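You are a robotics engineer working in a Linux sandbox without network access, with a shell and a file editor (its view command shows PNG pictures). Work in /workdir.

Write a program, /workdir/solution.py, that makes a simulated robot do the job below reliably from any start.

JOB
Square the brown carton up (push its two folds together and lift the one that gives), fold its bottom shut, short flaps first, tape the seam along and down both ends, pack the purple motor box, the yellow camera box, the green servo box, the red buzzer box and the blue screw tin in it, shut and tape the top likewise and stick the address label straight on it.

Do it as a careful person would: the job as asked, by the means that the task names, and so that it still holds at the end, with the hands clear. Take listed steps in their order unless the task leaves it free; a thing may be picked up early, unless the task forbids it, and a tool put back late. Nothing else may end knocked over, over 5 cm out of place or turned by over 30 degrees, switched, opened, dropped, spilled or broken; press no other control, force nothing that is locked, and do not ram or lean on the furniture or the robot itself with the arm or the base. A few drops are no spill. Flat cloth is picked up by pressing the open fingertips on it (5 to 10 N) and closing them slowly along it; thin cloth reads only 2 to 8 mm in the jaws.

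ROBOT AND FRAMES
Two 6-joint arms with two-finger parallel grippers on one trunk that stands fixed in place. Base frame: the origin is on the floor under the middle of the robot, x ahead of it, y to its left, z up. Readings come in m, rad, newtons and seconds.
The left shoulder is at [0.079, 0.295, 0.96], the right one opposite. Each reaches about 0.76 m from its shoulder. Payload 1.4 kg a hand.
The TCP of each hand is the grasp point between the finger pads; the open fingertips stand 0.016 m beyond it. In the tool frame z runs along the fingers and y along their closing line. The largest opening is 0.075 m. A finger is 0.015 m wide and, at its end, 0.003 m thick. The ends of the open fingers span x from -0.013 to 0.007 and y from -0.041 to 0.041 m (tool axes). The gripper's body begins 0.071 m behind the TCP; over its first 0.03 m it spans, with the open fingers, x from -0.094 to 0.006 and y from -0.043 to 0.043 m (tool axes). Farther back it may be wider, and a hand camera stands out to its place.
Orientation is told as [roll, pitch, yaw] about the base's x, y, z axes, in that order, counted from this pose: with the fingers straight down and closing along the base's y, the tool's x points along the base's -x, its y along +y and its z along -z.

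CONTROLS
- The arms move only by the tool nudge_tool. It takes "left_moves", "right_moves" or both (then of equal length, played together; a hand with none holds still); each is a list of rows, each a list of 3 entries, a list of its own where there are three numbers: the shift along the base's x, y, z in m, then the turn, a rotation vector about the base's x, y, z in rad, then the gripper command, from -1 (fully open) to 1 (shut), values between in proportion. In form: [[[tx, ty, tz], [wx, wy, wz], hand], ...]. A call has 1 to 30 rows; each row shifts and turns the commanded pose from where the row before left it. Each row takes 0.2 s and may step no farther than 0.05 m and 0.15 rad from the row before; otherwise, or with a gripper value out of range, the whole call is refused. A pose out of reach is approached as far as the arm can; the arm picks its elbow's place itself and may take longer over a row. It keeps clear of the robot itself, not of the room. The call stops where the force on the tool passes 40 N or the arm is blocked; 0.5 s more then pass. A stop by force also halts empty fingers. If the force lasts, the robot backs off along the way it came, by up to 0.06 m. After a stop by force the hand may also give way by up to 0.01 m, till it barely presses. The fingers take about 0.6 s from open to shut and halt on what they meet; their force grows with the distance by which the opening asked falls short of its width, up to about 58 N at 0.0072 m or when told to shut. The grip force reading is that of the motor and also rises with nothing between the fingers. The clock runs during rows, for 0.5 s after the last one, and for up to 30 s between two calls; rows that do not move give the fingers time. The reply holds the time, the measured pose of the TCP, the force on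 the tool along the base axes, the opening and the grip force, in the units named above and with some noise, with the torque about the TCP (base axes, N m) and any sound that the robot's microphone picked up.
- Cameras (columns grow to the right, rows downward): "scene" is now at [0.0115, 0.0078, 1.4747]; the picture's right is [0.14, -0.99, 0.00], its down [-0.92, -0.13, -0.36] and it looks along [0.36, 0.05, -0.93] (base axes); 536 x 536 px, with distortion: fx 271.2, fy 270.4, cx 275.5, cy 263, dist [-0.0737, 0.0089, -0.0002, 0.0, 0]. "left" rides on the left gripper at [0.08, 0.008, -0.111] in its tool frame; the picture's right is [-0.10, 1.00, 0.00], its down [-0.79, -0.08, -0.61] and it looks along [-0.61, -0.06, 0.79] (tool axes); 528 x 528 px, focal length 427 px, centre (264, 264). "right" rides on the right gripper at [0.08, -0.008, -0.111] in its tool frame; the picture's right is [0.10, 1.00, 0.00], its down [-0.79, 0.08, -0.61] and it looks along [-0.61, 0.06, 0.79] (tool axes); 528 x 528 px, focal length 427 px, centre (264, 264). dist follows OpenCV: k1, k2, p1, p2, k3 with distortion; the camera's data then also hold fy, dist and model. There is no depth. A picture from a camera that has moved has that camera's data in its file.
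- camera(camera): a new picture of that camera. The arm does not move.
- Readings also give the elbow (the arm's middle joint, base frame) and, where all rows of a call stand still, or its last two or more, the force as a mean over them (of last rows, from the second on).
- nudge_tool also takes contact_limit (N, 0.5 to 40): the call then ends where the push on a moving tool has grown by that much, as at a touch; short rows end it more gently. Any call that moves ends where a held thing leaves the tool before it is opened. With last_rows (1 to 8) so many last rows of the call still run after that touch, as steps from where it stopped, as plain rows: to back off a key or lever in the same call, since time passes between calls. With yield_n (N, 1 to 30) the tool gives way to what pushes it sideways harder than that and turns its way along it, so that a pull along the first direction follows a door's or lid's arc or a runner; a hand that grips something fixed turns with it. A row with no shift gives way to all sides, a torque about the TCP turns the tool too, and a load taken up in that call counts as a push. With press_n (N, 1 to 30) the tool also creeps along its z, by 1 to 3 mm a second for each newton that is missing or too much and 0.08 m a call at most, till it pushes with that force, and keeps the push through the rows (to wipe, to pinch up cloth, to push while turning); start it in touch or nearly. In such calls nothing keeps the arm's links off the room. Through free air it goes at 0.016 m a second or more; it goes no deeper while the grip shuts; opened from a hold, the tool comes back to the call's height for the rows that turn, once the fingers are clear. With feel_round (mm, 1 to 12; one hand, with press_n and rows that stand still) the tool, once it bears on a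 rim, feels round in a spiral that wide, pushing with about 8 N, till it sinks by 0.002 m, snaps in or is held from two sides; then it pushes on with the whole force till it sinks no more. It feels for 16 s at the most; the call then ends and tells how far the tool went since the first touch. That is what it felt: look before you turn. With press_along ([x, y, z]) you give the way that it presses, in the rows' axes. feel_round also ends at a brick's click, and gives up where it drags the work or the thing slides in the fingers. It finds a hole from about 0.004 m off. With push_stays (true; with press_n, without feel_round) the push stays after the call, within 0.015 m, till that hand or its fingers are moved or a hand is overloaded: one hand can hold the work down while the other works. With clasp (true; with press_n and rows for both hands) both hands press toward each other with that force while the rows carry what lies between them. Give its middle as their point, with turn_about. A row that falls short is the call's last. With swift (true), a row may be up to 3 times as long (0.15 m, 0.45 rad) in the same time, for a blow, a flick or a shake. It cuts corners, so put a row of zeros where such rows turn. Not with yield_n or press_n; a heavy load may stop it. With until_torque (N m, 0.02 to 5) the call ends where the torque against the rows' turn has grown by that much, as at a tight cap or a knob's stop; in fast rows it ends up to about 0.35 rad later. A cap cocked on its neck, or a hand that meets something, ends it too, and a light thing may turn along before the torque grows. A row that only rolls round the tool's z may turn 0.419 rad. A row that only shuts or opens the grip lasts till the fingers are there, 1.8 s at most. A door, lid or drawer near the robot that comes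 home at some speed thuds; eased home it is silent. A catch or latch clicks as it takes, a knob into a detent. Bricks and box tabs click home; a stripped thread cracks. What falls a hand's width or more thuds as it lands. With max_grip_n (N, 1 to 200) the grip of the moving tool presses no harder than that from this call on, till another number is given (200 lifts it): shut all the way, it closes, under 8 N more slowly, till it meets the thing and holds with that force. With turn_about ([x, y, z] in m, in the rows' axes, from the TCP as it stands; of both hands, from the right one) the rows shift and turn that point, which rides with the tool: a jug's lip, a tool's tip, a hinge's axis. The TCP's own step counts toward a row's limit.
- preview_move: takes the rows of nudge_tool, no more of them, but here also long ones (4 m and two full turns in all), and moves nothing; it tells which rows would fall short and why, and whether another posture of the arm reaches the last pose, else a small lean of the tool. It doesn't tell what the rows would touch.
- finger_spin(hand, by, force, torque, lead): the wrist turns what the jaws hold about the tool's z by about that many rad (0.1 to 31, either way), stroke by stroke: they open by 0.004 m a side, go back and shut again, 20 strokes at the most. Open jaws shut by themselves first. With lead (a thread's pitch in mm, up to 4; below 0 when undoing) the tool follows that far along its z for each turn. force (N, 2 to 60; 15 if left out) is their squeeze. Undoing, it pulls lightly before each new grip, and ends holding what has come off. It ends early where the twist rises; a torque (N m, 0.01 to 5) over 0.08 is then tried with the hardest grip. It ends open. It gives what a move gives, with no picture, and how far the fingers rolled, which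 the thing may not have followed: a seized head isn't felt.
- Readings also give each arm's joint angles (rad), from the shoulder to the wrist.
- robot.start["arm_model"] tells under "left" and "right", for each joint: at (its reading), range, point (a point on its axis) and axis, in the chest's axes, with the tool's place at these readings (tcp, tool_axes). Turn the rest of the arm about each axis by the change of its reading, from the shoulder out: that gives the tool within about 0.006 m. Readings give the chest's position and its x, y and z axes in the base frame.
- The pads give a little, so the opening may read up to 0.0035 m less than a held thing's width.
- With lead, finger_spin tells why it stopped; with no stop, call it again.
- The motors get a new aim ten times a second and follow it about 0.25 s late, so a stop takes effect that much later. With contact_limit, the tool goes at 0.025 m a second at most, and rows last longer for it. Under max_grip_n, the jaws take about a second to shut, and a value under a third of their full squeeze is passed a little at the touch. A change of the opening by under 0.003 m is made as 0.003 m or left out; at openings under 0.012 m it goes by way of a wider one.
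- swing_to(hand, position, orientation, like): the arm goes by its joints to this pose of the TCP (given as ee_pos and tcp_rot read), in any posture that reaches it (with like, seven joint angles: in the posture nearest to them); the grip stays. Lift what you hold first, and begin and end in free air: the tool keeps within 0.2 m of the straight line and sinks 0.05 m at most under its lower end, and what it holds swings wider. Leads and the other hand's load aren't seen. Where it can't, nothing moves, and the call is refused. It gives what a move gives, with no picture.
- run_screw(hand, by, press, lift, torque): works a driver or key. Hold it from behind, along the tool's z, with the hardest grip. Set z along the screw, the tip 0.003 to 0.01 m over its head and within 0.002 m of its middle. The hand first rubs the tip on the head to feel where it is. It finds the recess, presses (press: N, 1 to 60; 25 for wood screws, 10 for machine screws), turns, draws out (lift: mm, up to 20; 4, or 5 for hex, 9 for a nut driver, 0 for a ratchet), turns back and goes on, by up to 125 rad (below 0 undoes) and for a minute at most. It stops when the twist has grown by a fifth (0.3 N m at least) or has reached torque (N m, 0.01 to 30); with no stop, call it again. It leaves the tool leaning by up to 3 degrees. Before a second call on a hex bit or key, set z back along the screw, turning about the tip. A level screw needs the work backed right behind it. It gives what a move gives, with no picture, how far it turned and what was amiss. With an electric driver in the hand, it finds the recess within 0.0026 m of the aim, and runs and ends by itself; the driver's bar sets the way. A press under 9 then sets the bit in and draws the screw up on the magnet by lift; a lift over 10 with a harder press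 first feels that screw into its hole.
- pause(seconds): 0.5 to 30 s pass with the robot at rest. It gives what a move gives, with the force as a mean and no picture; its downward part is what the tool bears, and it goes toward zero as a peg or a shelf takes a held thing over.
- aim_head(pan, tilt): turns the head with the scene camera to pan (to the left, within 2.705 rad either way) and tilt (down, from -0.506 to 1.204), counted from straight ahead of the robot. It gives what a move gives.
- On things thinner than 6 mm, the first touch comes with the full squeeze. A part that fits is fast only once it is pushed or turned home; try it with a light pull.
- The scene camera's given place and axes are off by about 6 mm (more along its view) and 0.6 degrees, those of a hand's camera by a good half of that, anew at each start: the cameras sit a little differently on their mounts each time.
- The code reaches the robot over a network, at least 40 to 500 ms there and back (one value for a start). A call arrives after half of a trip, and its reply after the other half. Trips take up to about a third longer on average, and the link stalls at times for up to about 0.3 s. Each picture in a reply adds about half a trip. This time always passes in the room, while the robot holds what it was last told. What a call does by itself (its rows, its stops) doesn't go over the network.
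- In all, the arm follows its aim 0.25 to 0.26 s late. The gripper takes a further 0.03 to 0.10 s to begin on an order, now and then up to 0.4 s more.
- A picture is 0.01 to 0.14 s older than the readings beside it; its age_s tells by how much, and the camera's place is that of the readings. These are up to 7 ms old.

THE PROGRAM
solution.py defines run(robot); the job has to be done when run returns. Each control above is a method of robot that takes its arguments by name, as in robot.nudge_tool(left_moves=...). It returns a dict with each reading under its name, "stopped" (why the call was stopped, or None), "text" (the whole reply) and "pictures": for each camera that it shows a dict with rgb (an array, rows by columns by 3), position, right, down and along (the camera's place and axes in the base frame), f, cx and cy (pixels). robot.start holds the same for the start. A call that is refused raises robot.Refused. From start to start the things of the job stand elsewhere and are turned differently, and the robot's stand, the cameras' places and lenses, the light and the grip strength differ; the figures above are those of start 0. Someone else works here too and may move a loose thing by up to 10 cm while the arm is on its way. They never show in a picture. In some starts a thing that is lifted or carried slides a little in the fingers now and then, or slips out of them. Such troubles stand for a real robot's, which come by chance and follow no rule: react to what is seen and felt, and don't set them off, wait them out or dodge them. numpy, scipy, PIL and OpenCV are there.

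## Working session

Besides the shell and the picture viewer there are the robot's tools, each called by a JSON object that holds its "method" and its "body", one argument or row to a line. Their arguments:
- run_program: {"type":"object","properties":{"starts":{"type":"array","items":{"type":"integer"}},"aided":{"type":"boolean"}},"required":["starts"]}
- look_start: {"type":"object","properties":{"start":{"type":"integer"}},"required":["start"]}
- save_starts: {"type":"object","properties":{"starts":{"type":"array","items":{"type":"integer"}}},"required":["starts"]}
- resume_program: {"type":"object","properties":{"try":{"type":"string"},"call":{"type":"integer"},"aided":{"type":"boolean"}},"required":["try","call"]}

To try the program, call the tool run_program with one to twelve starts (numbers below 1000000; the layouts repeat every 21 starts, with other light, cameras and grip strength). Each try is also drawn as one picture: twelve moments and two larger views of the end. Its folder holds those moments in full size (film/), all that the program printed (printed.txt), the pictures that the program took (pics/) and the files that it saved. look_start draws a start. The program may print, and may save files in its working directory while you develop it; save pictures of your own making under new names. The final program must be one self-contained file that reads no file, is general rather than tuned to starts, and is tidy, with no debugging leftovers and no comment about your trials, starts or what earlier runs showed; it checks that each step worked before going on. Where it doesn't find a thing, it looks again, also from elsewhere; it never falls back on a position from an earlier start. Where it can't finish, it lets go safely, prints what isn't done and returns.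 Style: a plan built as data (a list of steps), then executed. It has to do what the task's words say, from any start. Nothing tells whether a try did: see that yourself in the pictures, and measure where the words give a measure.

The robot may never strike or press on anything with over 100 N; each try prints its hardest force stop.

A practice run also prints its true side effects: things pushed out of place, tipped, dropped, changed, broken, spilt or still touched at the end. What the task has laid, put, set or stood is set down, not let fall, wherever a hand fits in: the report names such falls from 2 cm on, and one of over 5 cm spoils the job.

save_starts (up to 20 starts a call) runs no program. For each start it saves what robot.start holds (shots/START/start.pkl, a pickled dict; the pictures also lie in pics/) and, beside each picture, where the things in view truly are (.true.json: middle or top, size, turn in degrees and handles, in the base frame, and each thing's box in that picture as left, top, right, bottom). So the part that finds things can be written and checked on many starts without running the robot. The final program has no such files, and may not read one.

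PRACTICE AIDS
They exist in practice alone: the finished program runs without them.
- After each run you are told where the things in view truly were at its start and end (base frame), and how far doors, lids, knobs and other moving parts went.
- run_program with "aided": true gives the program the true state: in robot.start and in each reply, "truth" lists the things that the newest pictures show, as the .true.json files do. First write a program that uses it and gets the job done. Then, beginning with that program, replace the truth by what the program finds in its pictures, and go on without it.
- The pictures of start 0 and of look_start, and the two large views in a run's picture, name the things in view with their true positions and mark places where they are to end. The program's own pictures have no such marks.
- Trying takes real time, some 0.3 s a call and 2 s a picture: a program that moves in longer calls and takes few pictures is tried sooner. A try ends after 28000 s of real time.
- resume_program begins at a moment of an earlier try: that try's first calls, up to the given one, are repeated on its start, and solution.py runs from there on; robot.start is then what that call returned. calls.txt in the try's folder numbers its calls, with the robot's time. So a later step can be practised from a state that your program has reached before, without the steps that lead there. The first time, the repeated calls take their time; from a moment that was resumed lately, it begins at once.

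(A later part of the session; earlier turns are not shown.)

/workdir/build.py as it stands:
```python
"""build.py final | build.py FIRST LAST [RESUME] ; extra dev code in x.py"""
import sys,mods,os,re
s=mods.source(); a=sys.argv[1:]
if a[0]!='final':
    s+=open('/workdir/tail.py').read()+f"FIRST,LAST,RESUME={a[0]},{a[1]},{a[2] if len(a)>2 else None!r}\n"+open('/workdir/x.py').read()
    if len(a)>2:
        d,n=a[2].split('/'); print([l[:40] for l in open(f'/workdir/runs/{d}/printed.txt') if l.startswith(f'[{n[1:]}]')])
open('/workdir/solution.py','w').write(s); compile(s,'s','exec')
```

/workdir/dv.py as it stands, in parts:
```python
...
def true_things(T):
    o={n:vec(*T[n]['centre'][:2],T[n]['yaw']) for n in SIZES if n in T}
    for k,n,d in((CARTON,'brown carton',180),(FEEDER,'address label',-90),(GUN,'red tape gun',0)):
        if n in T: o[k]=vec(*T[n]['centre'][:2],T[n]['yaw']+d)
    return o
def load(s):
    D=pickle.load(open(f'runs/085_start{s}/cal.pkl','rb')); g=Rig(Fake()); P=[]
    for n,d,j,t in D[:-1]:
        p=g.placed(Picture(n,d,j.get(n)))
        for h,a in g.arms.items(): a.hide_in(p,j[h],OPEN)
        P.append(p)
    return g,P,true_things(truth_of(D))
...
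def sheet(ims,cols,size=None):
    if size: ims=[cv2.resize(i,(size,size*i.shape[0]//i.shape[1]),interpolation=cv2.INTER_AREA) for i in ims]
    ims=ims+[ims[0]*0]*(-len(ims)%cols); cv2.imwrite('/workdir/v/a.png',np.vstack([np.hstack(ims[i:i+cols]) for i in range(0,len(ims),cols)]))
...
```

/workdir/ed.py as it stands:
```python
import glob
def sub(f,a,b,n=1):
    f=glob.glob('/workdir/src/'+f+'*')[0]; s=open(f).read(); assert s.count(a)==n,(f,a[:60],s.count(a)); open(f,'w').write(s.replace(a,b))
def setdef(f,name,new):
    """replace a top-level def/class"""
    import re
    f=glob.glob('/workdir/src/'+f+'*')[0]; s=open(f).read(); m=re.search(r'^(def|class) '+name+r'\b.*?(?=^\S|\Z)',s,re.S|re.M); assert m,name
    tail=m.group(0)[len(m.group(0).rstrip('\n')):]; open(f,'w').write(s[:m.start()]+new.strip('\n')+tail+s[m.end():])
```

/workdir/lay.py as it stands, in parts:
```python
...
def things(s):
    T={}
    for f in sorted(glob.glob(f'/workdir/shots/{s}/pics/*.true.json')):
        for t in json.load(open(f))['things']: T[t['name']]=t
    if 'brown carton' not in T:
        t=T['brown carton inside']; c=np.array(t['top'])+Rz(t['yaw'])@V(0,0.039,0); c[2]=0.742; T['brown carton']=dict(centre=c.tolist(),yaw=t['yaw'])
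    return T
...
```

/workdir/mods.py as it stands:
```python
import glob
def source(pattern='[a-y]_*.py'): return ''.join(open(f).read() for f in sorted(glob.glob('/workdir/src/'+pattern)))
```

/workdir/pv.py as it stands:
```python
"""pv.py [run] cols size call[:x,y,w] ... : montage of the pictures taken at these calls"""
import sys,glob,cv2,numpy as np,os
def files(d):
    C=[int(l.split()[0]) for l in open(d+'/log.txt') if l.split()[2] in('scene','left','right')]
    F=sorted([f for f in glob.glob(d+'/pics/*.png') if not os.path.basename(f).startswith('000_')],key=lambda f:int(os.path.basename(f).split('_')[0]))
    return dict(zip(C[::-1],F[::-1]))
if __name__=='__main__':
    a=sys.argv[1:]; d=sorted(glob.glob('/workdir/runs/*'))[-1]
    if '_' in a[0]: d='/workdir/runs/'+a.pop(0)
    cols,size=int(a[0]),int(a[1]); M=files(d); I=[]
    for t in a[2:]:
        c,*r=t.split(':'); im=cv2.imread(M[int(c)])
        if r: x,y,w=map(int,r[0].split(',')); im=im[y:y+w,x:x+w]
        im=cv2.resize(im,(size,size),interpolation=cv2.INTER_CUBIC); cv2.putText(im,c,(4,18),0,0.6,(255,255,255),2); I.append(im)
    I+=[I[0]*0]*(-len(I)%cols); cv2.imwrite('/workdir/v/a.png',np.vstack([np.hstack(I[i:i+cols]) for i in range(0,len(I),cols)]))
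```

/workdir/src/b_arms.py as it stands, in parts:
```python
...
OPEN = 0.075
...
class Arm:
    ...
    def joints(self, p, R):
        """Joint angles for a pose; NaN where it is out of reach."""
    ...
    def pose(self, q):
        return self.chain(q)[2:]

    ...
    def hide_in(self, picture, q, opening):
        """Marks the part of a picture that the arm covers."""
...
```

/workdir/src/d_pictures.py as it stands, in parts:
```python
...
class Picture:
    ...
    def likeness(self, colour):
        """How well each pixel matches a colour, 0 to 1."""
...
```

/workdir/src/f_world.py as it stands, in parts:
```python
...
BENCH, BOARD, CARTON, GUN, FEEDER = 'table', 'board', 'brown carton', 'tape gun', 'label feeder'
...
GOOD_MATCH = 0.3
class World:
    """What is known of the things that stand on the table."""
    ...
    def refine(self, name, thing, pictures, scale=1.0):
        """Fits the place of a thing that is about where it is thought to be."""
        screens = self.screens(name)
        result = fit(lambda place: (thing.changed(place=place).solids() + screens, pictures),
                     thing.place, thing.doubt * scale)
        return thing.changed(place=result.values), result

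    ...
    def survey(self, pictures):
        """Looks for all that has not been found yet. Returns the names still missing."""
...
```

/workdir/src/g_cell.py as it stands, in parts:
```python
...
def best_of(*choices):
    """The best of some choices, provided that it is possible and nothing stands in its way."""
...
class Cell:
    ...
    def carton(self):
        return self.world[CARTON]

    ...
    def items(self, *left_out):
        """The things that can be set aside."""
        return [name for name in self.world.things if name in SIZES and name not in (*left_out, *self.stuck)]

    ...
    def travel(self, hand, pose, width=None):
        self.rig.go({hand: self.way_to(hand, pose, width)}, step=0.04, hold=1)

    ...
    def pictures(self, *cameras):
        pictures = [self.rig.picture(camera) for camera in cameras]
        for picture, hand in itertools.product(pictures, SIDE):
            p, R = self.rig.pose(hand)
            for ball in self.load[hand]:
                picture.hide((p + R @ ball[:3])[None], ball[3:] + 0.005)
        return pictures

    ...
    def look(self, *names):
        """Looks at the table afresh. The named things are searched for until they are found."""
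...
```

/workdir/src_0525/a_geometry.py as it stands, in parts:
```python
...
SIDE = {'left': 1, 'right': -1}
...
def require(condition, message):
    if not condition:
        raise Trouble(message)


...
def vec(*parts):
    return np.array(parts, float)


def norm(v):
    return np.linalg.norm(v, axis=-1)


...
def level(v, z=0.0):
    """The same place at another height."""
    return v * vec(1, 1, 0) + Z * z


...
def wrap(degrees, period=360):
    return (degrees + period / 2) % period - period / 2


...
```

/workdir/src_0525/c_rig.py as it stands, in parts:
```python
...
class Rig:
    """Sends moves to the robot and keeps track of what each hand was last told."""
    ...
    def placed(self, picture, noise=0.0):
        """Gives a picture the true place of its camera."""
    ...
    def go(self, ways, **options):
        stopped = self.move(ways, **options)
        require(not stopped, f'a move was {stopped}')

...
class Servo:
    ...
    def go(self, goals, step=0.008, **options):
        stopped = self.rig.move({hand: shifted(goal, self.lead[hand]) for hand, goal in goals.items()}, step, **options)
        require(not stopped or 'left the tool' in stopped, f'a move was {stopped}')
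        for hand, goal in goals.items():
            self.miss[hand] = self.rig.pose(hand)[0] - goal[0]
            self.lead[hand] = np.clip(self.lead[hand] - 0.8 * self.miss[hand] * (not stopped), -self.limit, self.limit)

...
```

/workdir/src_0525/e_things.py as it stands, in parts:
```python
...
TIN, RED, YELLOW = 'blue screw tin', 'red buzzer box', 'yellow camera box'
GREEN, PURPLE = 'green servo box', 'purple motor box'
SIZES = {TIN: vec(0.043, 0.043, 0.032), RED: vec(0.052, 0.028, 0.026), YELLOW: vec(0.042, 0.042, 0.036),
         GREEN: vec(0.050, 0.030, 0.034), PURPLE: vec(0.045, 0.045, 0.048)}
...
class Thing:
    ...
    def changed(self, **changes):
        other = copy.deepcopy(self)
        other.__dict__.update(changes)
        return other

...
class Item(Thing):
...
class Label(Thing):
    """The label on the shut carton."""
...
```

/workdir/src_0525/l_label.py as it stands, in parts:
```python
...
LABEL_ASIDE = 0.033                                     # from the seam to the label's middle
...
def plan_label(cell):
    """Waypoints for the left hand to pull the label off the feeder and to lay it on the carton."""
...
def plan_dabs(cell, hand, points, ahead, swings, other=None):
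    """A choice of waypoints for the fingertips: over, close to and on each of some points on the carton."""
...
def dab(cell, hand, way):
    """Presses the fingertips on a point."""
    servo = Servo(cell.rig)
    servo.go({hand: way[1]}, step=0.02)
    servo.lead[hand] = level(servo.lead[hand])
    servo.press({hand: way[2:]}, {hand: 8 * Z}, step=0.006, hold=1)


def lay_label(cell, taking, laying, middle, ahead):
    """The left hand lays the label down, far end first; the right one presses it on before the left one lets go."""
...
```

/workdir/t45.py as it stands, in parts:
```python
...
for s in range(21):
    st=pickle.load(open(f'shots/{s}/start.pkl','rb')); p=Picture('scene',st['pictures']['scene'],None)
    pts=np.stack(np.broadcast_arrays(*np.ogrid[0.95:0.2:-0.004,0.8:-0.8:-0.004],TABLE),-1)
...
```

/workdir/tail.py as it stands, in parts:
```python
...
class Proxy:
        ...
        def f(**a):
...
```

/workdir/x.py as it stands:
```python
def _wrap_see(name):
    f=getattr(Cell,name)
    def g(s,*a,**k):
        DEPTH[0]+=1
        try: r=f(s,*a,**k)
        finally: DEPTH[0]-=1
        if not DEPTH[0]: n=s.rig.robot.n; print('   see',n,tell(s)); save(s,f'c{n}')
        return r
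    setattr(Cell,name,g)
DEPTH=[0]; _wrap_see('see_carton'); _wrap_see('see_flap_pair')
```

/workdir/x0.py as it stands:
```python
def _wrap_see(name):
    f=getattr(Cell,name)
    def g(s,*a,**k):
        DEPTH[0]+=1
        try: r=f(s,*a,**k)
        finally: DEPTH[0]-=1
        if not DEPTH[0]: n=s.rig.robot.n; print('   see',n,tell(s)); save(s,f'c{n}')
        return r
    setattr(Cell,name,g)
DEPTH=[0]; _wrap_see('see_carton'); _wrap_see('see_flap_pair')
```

```bash
cd /workdir; cat src/l_label.py; tail -62 runs/096_start46/log.txt | cut -c1-150; tail -8 runs/096_start46/printed.txt
```

```text
# ---------------------------------------------------------------------------------------------------------------------
# The label
# ---------------------------------------------------------------------------------------------------------------------

LABEL_BITE = 0.018                                      # how far the fingertips reach over the label's free end
LABEL_ASIDE = 0.033                                     # from the seam to the label's middle


def label_axes(ahead, slope, swing, turn):
    """Tool axes with the jaws above and below a label that slopes down ahead; the fingers are swung in its plane."""
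    down, across = times(cos(slope), ahead) - times(sin(slope), Z), np.cross(Z, ahead)
    return tool(times(cos(swing), down) + times(sin(swing), across),
                times(turn * cos(swing), across) - times(turn * sin(swing), down))


def plan_label(cell):
    """Waypoints for the left hand to pull the label off the feeder and to lay it on the carton."""
    (centre, A), carton = cell.world[FEEDER].pose(), cell.carton
    inwards, ahead = -A[:, 0], carton.side(X)[2]
    slope, swing, turn, side = options((20, 28, 36), range(-60, 61, 15), (-1, 1), (1, -1))
    s = LABEL_BITE - LABEL[0] / 2 - vec(0.058, 0.038, 0.023, 0.01, 0, 0.002, 0.01, 0.023, 0.038, 0.048)
    z = vec(0.005, 0, 0, 0, 0, 0.012, 0.03, 0.055, 0.08, 0.12)
    taking = at(centre + times(s, inwards) + times(z, Z), label_axes(inwards, slope, swing, turn), TIP)
    z = vec(0.1, 0.08, 0.068, 0.055, 0.04, 0.025, 0.014, 0.007)
    s = np.r_[[-0.02] * 3, LABEL[0] / 2 - np.sqrt((LABEL[0] - LABEL_BITE) ** 2 - z[3:] ** 2)]
    s, z = np.r_[s, s[-1] - vec(0.008, 0.016, 0.025, 0.04, 0.06)], np.r_[z, 0.0146, 0.016, 0.018, 0.021, 0.05]
    middle = carton.pose()[0] + HALF[2] * Z + times(side * LABEL_ASIDE, np.cross(Z, ahead))
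    laying = at(middle + times(s, ahead) + times(z, Z), label_axes(ahead, np.maximum(slope - 6, 22), swing, turn), TIP)
    poses = [np.concatenate([np.broadcast_to(part, taking[0].shape[:1] + (count,) + part.shape[2:])
                             for part, count in zip(pair, (10, len(s)))], 1) for pair in zip(taking, laying)]
    top = Box(*carton.pose(), HALF - 0.024 * Z)
    cost = 0.01 * slope + 0.003 * np.abs(swing) + 0.03 * (turn - side)
    choice = best_of(cell.choose('left', poses, 0.03, cost, (FEEDER, CARTON), [top]))
    return choice.way[:10], choice.way[10:], middle[choice.index, 0], ahead


def plan_dabs(cell, hand, points, ahead, swings, other=None):
    """A choice of waypoints for the fingertips: over, close to and on each of some points on the carton."""
    across = np.cross(Z, ahead)
    pitch, swing, turn = options((10, 20, 30, 40), swings, (1, -1))
    R = tool(leaning(yawed(swing) @ across, pitch), times(turn, across))
    poses = at((points[:, None] + times(vec(0.025, 0.007, 0), Z)).reshape(-1, 3), R, TIP + 0.002 * Z)
    top = Box(*cell.carton.pose(), HALF - 0.022 * Z)
    return cell.choose(hand, poses, 0, 0.003 * pitch, (CARTON,), [top], other, 0.02)


def dab(cell, hand, way):
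    """Presses the fingertips on a point."""
    servo = Servo(cell.rig)
    servo.go({hand: way[1]}, step=0.02)
    servo.lead[hand] = level(servo.lead[hand])
    servo.press({hand: way[2:]}, {hand: 8 * Z}, step=0.006, hold=1)


def lay_label(cell, taking, laying, middle, ahead):
    """The left hand lays the label down, far end first; the right one presses it on before the left one lets go."""
    rig, servo = cell.rig, Servo(cell.rig)
    holding = rig.arms['left'].balls(rig.arms['left'].joints(*laying[7]), hand_balls(0.014))
    dabs = best_of(plan_dabs(cell, 'right', middle + times(vec(0.038, 0.005), ahead), ahead, range(0, 360, 30),
                             other=holding)).way
    cell.travel('left', taking[0], 0.032)
    taking = cell.confirm(FEEDER, taking, 'left', 'scene')
    servo.follow('left', taking[:5], 0.008)
    rig.jaws('left', 0, max_grip_n=200)
    servo.follow('left', taking[5:], 0.008)
    cell.expect(FEEDER, loaded=False)
    R = laying[0][1]
    cell.load['left'] = np.array([np.r_[TIP + (s * ahead + y * np.cross(Z, ahead) + z * Z) @ R, 0.02]
                                  for y in (-0.02, 0.02) for s, z in ((0.02, -0.012), (0.06, -0.045))])
    cell.travel('left', laying[0])
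    cell.load['left'], servo = NO_LOAD, Servo(rig)
    servo.follow('left', laying[1:8], 0.008)
    cell.travel('right', dabs[0], 0)
    dab(cell, 'right', dabs[:3])
    rig.go({'right': [dabs[1], dabs[0]]}, step=0.02)
    dab(cell, 'right', dabs[3:])
    rig.jaws('left', 0.014)
    servo.follow('left', laying[8:], 0.008)
    rig.go({'right': [dabs[4], dabs[3]]}, step=0.02)


def press_label(cell, label):
    """Presses the label on, spot by spot, since rubbing would drag the carton along."""
    middle, R = label.pose()
    points = middle + np.c_[np.linspace(0.049, -0.049, 15), np.tile((0, 0.025, -0.025), 5), [-0.001] * 15] @ R.T
    choice = best_of(*(plan_dabs(cell, hand, points, R[:, 0], (0, 180)) for hand in SIDE))
    cell.travel(choice.hand, choice.way[0], 0)
    for i in range(0, len(choice.way), 3):
        dab(cell, choice.hand, choice.way[i:i + 3])
        cell.rig.go({choice.hand: shifted(choice.way[i + 1], 0.003 * Z)}, step=0.02)
    cell.rig.nudge(choice.hand, 0.03 * Z)


def stick_label(cell):
    cell.look(CARTON)
    feeder = cell.world[FEEDER].changed(loaded=True)
    cell.world.things[FEEDER], result = cell.world.refine(FEEDER, feeder, cell.pictures('scene'))
    require(result.match > GOOD_MATCH, 'there is no label on the feeder')
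    taking, laying, middle, ahead = plan_label(cell)
    lay_label(cell, taking, laying, middle, ahead)
    cell.look(CARTON)
    label, result = cell.world.refine(CARTON, Label(level(middle, bearing(ahead))), cell.pictures('scene'), 2)
    require(result.match > GOOD_MATCH, 'the label is not on the carton')
    require(abs(wrap(label.place[2] - cell.carton.place[2], 180)) < 8, 'the label is askew')
    press_label(cell, label)
726 1266 3 press_label:2651/dab:2612 rF[6 3 1] o0.0 521.2,-5.9,102.6  
727 1268 6 dab:2614/press:550 rF[5 2 8] o0.0 519.6,-7.8,99.5  
728 1270 2 stick_label:2667/press_label:2652 rF[-5 -2 -1] o0.0 519.8,-7.8,107.0  
729 1270 2 press_label:2651/dab:2612 rF[-7 -5  0] o0.0 523.5,19.4,107.6  
730 1273 7 dab:2614/press:550 rF[ 3  1 13] o0.0 518.8,15.4,98.9  
731 1274 2 stick_label:2667/press_label:2652 rF[-3 -3 -1] o0.0 521.1,17.1,105.2  
732 1275 2 press_label:2651/dab:2612 rF[-7 -5  0] o0.0 525.3,45.9,106.6  
733 1277 7 dab:2614/press:550 rF[ 2  1 12] o0.0 521.9,40.1,98.4  
734 1278 2 stick_label:2667/press_label:2652 rF[-7 -4  0] o0.0 527.0,43.3,108.5  
735 1279 3 press_label:2651/dab:2612 rF[6 4 0] o0.0 501.3,1.5,102.6  
736 1281 6 dab:2614/press:550 rF[ 4  2 10] o0.0 499.9,-0.1,99.4  
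737 1282 2 stick_label:2667/press_label:2652 rF[ 4  2 -1] o0.0 497.7,-1.5,102.7  
738 1283 2 press_label:2651/dab:2612 rF[-6 -4  0] o0.0 503.5,27.1,106.4  
739 1285 7 dab:2614/press:550 rF[ 2  1 12] o0.0 499.2,22.8,98.8  
740 1286 2 stick_label:2667/press_label:2652 rF[-3 -2  0] o0.0 501.7,24.6,105.7  
741 1287 2 press_label:2651/dab:2612 rF[-6 -4  0] o0.0 506.2,53.1,106.6  
742 1289 7 dab:2614/press:550 rF[ 0 -1 11] o0.0 501.3,48.0,98.4  
743 1290 2 stick_label:2667/press_label:2652 rF[-6 -4  0] o0.0 507.0,51.6,107.8  
744 1291 3 press_label:2651/dab:2612 rF[4 4 0] o0.0 482.8,10.2,102.4  
745 1293 7 dab:2614/press:550 rF[-3  0  6] o0.0 480.3,8.1,99.2  
746 1294 2 stick_label:2667/press_label:2652 rF[-4 -2  0] o0.0 480.3,9.4,107.2  
747 1296 2 press_label:2651/dab:2612 rF[-4 -3  1] o0.0 483.1,35.5,105.8  
748 1298 7 dab:2614/press:550 rF[-4 -3 11] o0.0 480.3,31.6,98.4  
749 1299 2 stick_label:2667/press_label:2652 rF[-4 -2  1] o0.0 483.5,34.4,106.4  
750 1300 2 press_label:2651/dab:2612 rF[-6 -4  0] o0.0 486.8,61.3,105.0  
751 1302 7 dab:2614/press:550 rF[ 2  1 12] o0.0 483.1,57.5,98.4  
752 1303 2 stick_label:2667/press_label:2652 rF[-6 -4  1] o0.0 487.8,60.4,108.2  
753 1304 3 press_label:2651/dab:2612 rF[5 4 0] o0.0 460.9,17.2,102.5  
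754 1306 6 dab:2614/press:550 rF[-1  0  9] o0.0 459.6,16.3,99.1  
755 1307 2 stick_label:2667/press_label:2652 rF[ 3  3 -2] o0.0 459.1,16.8,103.1  
756 1308 2 press_label:2651/dab:2612 rF[-5 -4  0] o0.0 463.7,42.7,105.9  
757 1310 7 dab:2614/press:550 rF[-4 -4 12] o0.0 460.1,39.5,98.6  
758 1311 2 stick_label:2667/press_label:2652 rF[-1 -1 -2] o0.0 461.6,40.7,103.1  
759 1312 2 press_label:2651/dab:2612 rF[-5 -4  1] o0.0 467.1,70.2,105.7  
760 1314 7 dab:2614/press:550 rF[ 2  0 10] o0.0 462.7,62.5,96.6  
761 1315 2 stick_label:2667/press_label:2652 rF[-2 -2 -1] o0.0 465.3,66.9,105.3  
762 1316 3 press_label:2651/dab:2612 rF[4 3 0] o0.0 442.1,26.0,102.5  
763 1319 7 dab:2614/press:550 rF[ 0  2 10] o0.0 440.9,24.1,99.5  
764 1320 2 stick_label:2667/press_label:2652 rF[-3 -1 -2] o0.0 441.8,25.5,106.0  
765 1320 1 stick_label:2667/press_label:2653 rF[ 0  1 -2] o0.0 444.9,28.1,136.4  
766 1324 17 park:1299/travel:1277 rF[ 0  2 -3] o0.0 341.7,-420.4,296.1  
767 0 scene put_gun_back:2389/look:1351   
768 1328 10 take_gun:2316/travel:1277 rF[-3  1  1] o50.2 532.2,-434.3,82.7  
769 0 right take_gun:2317/confirm:1375   
770 0 scene take_gun:2317/confirm:1375   
771 1330 2 take_gun:2318/follow:546 rF[0 0 2] o50.2 529.7,-432.9,49.9  
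772 1331 2 take_gun:2318/follow:546 rF[ 0 -1  1] o50.2 533.7,-432.9,11.8  
773 1332 1 take_gun:2318/follow:546 rF[-6  2  2] o50.2 535.7,-433.7,11.6  
774 1333 4 put_gun_back:2394/take_gun:2319 rF[-8  3  3] o21.8 536.6,-434.4,11.0  
775 1335 7 put_gun_back:2394/take_gun:2326 rF[ 2 -1 -8] o21.8 529.5,-435.4,103.6  
776 0 right take_gun:2327/measure_grip:2283   
777 0 scene take_gun:2327/measure_grip:2283   
778 1339 10 lay_gun:2334/travel:1277 rF[ 6 -1 -5] o21.8 471.1,-336.0,95.2  
779 0 right lay_gun:2337/measure_grip:2283   
780 0 scene lay_gun:2337/measure_grip:2283   
781 1341 6 put_gun_back:2395/lay_gun:2340 rF[ 0  0 -2] o21.8 471.1,-336.8,48.3  
782 1342 4 put_gun_back:2395/lay_gun:2340 rF[-4  0 -2] o21.8 475.5,-336.0,23.1  
783 1344 3 put_gun_back:2395/lay_gun:2340 rF[-3  1 -1] o21.8 480.3,-336.3,11.1  
784 1345 4 put_gun_back:2395/lay_gun:2342 rF[-4 -1  1] o49.8 489.3,-335.2,13.0  
785 1347 4 put_gun_back:2395/lay_gun:2344 rF[ 0  1 -3] o49.8 481.9,-336.0,87.7  
786 1349 9 park:1299/travel:1277 rF[ 0  1 -2] o49.8 340.4,-422.5,295.8  
787 0 scene put_gun_back:2389/look:1351   
[19] c598 1065s cpu3 fold the top's long fl: mine 0.490,-0.005,158 sk89 fl[43 77 43 84] | true [0.465, -0.076] 337 FT45
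   see 598 mine 0.490,-0.005,158 sk89 fl[43 77 43 85] | true [0.465, -0.076] 337 FT45
   ! 665 ['tape_seam:2558', 'run_tape:2544']  ['snap']
   see 681 mine 0.477,0.003,157 sk89 fl[85 75 86 77] | true [0.452, -0.067] 337 
[20] c681 1196s cpu6 tape the top: mine 0.477,0.003,157 sk89 fl[90 90 90 90] | true [0.452, -0.067] 337 
[21] c765 1320s cpu2 stick the label on: mine 0.477,0.003,158 sk89 fl[90 90 90 90] | true [0.452, -0.068] 338 
[22] c787 1349s cpu2 put the tape gun back: mine 0.455,-0.036,154 sk89 fl[90 90 90 90] | true [0.425, -0.105] 334 FT89
[23] c787 1349s cpu0 take the hands clear: mine 0.455,-0.036,154 sk89 fl[90 90 90 90] | true [0.425, -0.105] 334 FT89
```

```bash
cd /workdir; cat > t.py <<'E'
from ed import *
setdef('l','press_label','''
def press_label(cell, label):
    """Presses the label on, spot by spot, since rubbing would drag the carton along."""
    middle, R = label.pose()
    across = np.tile((0.026, 0, -0.026, -0.026, 0, 0.026), 3)[:15]
    points = middle + np.c_[np.linspace(0.049, -0.049, 15), across, [-0.001] * 15] @ R.T
    choice = best_of(*(plan_dabs(cell, hand, points, R[:, 0], (0, 180)) for hand in SIDE))
    hand, way = choice.hand, choice.way
    cell.travel(hand, way[0], 0)
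    for i in range(0, len(way), 3):
        dab(cell, hand, way[i:i + 3])
        cell.rig.go({hand: [way[i]] + way[i + 3:i + 4]}, step=0.015)
''')
setdef('l','stick_label','''
def find_label(cell):
    cell.look(CARTON)
    middle, R = cell.carton.pose()
    places = [level(middle + side * LABEL_ASIDE * R[:, 1], cell.carton.place[2]) for side in (1, -1)]
    label, result = max((cell.world.refine(CARTON, Label(place), cell.pictures('scene'), 2) for place in places),
                        key=lambda pair: pair[1].match)
    require(result.match > GOOD_MATCH, 'the label is not on the carton')
    return label


def stick_label(cell):
    cell.look(CARTON)
    feeder, result = cell.world.refine(FEEDER, cell.world[FEEDER].changed(loaded=True), cell.pictures('scene'))
    if result.match > GOOD_MATCH:
        cell.world.things[FEEDER] = feeder
        lay_label(cell, *plan_label(cell))
    label = find_label(cell)
    for _ in range(2):
        press_label(cell, label)
        before, label = label, find_label(cell)
        if norm(label.place[:2] - before.place[:2]) < 0.012:
            break
    if abs(wrap(label.place[2] - cell.carton.place[2], 180)) > 8:
        print('The label is not straight.')
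''')
sub('l',"vec(0.025, 0.007, 0)","vec(0.022, 0.008, 0)")
E
python t.py; python - <<'E'
import cv2,numpy as np,glob
F=sorted(glob.glob('/workdir/runs/096_start46/film/*')); print(F)
E
python pv.py 096_start46 3 500 681:170,130,200 722:170,130,200 787:170,130,200 2>&1 | tail -1; grep -n "scene" runs/096_start46/log.txt | tail -12
```

```text
['/workdir/runs/096_start46/film/00_0s.png', '/workdir/runs/096_start46/film/01_270s.png', '/workdir/runs/096_start46/film/02_508s.png', '/workdir/runs/096_start46/film/03_743s.png', '/workdir/runs/096_start46/film/04_820s.png', '/workdir/runs/096_start46/film/05_894s.png', '/workdir/runs/096_start46/film/06_1016s.png', '/workdir/runs/096_start46/film/07_1065s.png', '/workdir/runs/096_start46/film/08_1106s.png', '/workdir/runs/096_start46/film/09_1202s.png', '/workdir/runs/096_start46/film/10_1329s.png', '/workdir/runs/096_start46/film/11_1349s.png']
KeyError: 722
608:608 0 scene take_gun:2327/measure_grip:2283   
613:613 0 scene run_tape:2493/measure_grip:2283   
622:622 0 scene tape_seam:2558/run_tape:2501   
674:674 0 scene lay_gun:2337/measure_grip:2283   
681:681 0 scene lay_gun_crosswise:2378/look:1351   
684:684 0 scene lay_label:2624/confirm:1375   
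718:718 0 scene stick_label:2663/look:1351   
767:767 0 scene put_gun_back:2389/look:1351   
770:770 0 scene take_gun:2317/confirm:1375   
777:777 0 scene take_gun:2327/measure_grip:2283   
780:780 0 scene lay_gun:2337/measure_grip:2283   
787:787 0 scene put_gun_back:2389/look:1351   
```

```bash
cd /workdir; python pv.py 096_start46 3 500 681:180,150,190 718:180,150,190 787:180,150,190; python - <<'E'
import cv2,numpy as np
a=cv2.imread('/workdir/v/a.png'); f=cv2.imread('/workdir/runs/096_start46/film.png'); print(f.shape)
h=f.shape[0]; b=f[int(h*0.55):]; b=cv2.resize(b,(1500,int(b.shape[0]*1500/b.shape[1]))); cv2.imwrite('/workdir/v/a.png',np.vstack([a,b]))
E
```

```text
(1000, 1280, 3)
```

View /workdir/v/a.png

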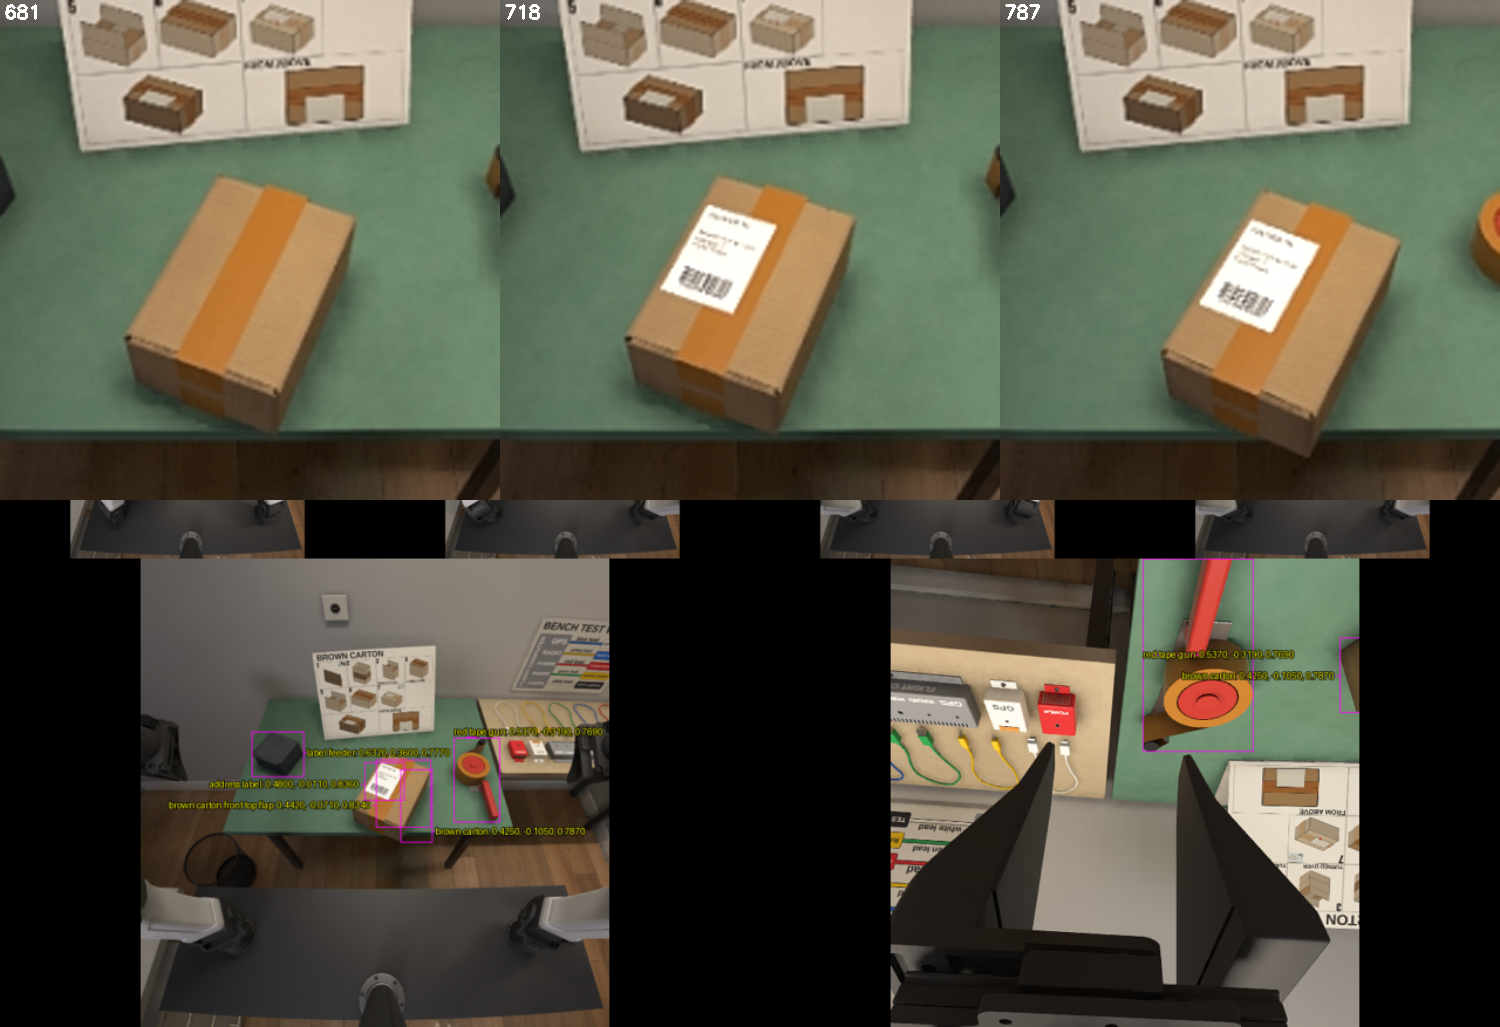

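```bash
cd /workdir; ls shots | tr '\n' ' '; ls shots/1003 shots/1003/pics; cat > t57.py <<'E'
from dv import *
import glob,json,sys
for s in sys.argv[1:]:
    st=pickle.load(open(f'shots/{s}/start.pkl','rb'))
    class F: start=st
    g=Rig(F()); p=g.placed(Picture('scene',st['pictures']['scene'],None))
    for h,a in g.arms.items(): a.hide_in(p,g.joints(h),OPEN)
    T=json.load(open(glob.glob(f'shots/{s}/pics/*scene*.true.json')[0])); T=T['things'] if isinstance(T,dict) else T
    o=true_things({t['name']:t for t in T}); w=World(); miss=w.survey([p])
    bad=[]
    for k,v in o.items():
        if k in w.things:
            d=w[k].place-v; per=360 if k not in SIZES else 180 if k in(RED,GREEN) else 90; r=w.refine(k,w[k],[p])[1]
            if norm(d[:2])>0.025 or (k!=TIN and abs(wrap(d[2],per))>10) or r.match<0.4: bad.append(f'{k.split()[0]} {d[0]*1000:.0f},{d[1]*1000:.0f},{wrap(d[2],per):.0f} m{r.match:.2f} s{r.seen:.2f}')
        else:
            th={CARTON:Carton,GUN:Gun,FEEDER:Feeder}[k]() if k not in SIZES else Item(k); r=w.refine(k,th.changed(place=v),[p])[1]; bad.append(f'MISS {k.split()[0]} m{r.match:.2f} s{r.seen:.2f}')
    print(s,[m.split()[0] for m in miss if m not in o],'|'.join(bad),flush=True)
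E
(python t57.py $(seq 1000 1009) > v/o1.txt 2>&1 & python t57.py $(seq 1010 1019) > v/o2.txt 2>&1; wait); cat v/o1.txt v/o2.txt
```

```text
0 1 10 1000 1001 1002 1003 1004 1005 1006 1007 1008 1009 1010 1011 1012 1013 1014 1015 1016 1017 1018 1019 11 12 13 14 15 16 17 18 19 2 20 21 23 25 29 3 33 4 40 46 5 54 6 7 8 9 shots/1003:
pics
start.pkl

shots/1003/pics:
000_left.json
000_left.png
000_left.true.json
000_right.json
000_right.png
000_right.true.json
000_scene.json
000_scene.png
000_scene.true.json
1000 [] purple 9,7,11 m0.69 s0.33|MISS label m0.91 s0.34
1001 [] MISS label m0.92 s0.47
1002 [] 
1003 [] MISS purple m0.48 s0.33|MISS label m0.00 s0.00
1004 [] MISS red m0.00 s0.00|MISS label m0.00 s0.00
1005 ['table'] MISS blue m0.00 s0.00|red -6,8,11 m0.53 s0.53|MISS yellow m0.00 s0.00|MISS purple m0.00 s0.00|MISS label m0.00 s0.00
1006 ['table', 'blue'] MISS yellow m0.00 s0.00|MISS brown m0.65 s0.76|label 534,372,-28 m0.72 s0.46
1007 [] MISS label m0.00 s0.00
1008 ['table', 'tape'] MISS yellow m0.00 s0.00|brown 274,-740,175 m0.51 s0.30|MISS label m0.00 s0.00
1009 [] MISS red m0.00 s0.00|MISS purple m0.00 s0.00|MISS label m0.00 s0.00
1010 [] 
1011 [] MISS red m0.00 s0.00|MISS label m0.00 s0.00
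1012 [] 
1013 [] 
1014 [] MISS label m0.00 s0.00
1015 [] 
1016 ['table'] MISS blue m0.00 s0.00|MISS yellow m0.00 s0.00|MISS label m0.00 s0.00
1017 [] 
1018 ['table', 'tape'] green 12,-5,79 m0.00 s0.00
1019 ['table'] MISS red m0.00 s0.00|MISS brown m0.52 s0.81|label -42,-892,23 m0.29 s0.57
```

```bash
cd /workdir; cat > t58.py <<'E'
from dv import *
ims=[]
for s in (1005,1006,1008,1016,1018,1019):
    st=pickle.load(open(f'shots/{s}/start.pkl','rb')); p=Picture('scene',st['pictures']['scene'],None); print(s,st['head pan, tilt'])
    ims.append(np.clip(p.image[...,::-1]*235,0,255).astype(np.uint8))
    ims.append((np.stack([p.likeness('card'),p.likeness('table'),p.likeness('white')],-1)*255).astype(np.uint8))
sheet(ims,4,340)
E
python t58.py
```

```text
1005 [0.19, 1.065]
1006 [0.136, 1.08]
1008 [0.213, 1.073]
1016 [-0.035, 1.037]
1018 [0.066, 1.084]
1019 [0.154, 0.986]
```

View /workdir/v/a.png

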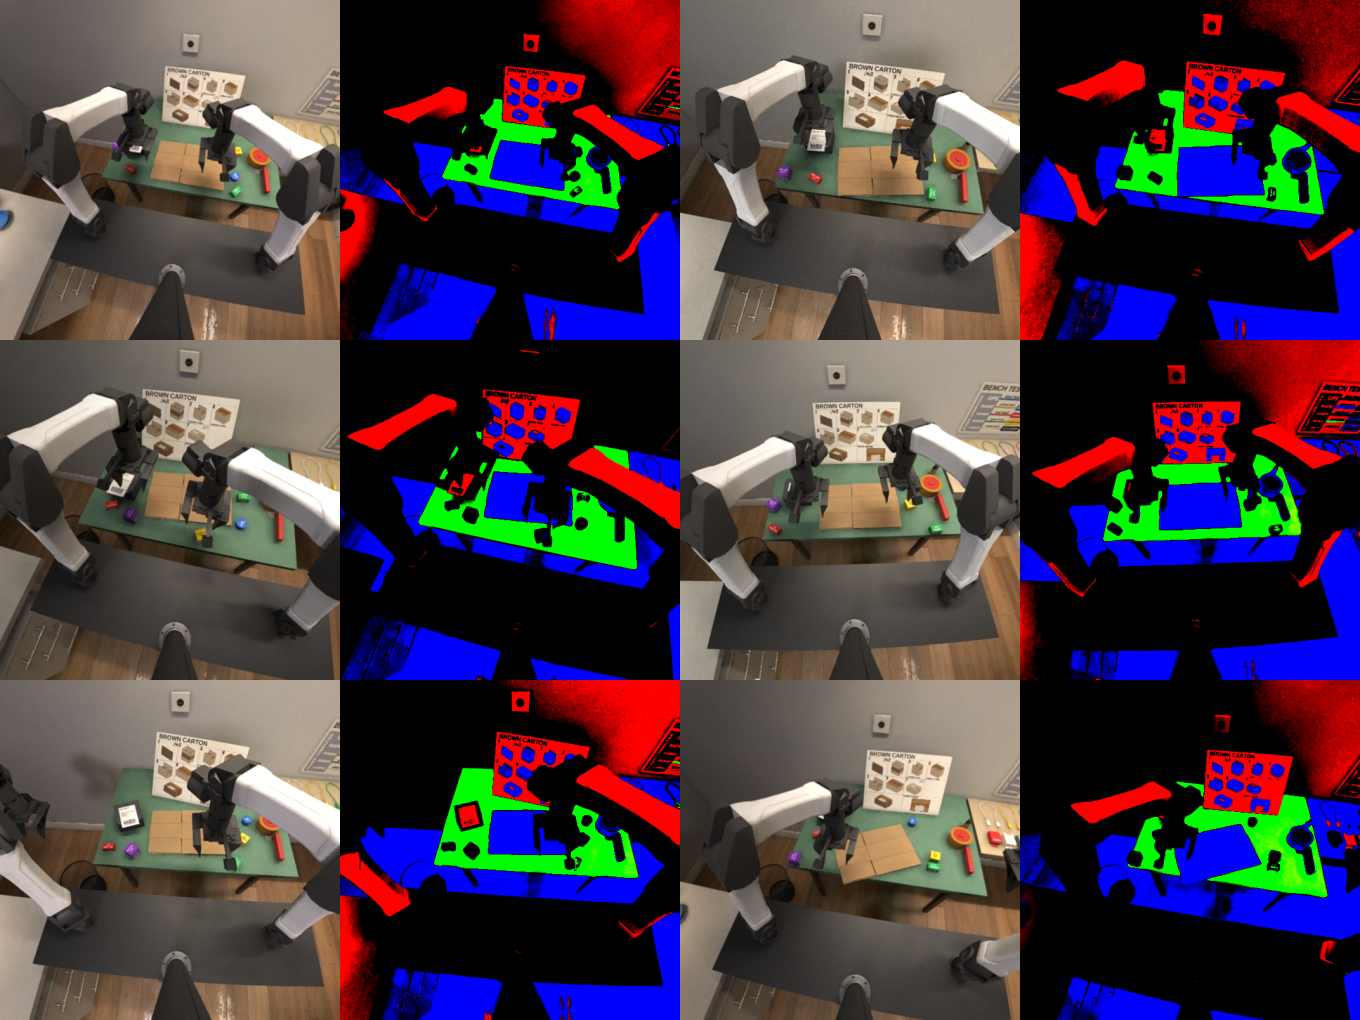

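```bash
cd /workdir; (timeout 500 python dry.py 3 5 > v/o1.txt 2>&1 & timeout 500 python dry.py 6 7 > v/o2.txt 2>&1; wait); cat v/o1.txt v/o2.txt | cut -c1-600; cp x0.py x.py; python build.py 0 23; rm -rf src_0630; cp -r src src_0630
```

```text
3 1076s/22s [1] aside yellow 0.13, aside green 0.09, aside blue 0.09, push 0.52,0.00,86
5 1096s/24s [1] aside blue 0.06, aside blue 0.29, STUCK green 0.00, aside yellow 0.05, push 0.54,0.04,93 [6] aside green 0.19
6 1109s/23s [1] aside blue 0.06, aside green 0.26, aside yellow 0.03, push 0.51,0.04,92 [5] aside blue 0.05
7 1104s/26s [1] aside blue 0.26, aside green 0.18, aside yellow 0.18, push 0.52,0.03,85 [5] aside green 0.07 [16] pack:l m0.09
```

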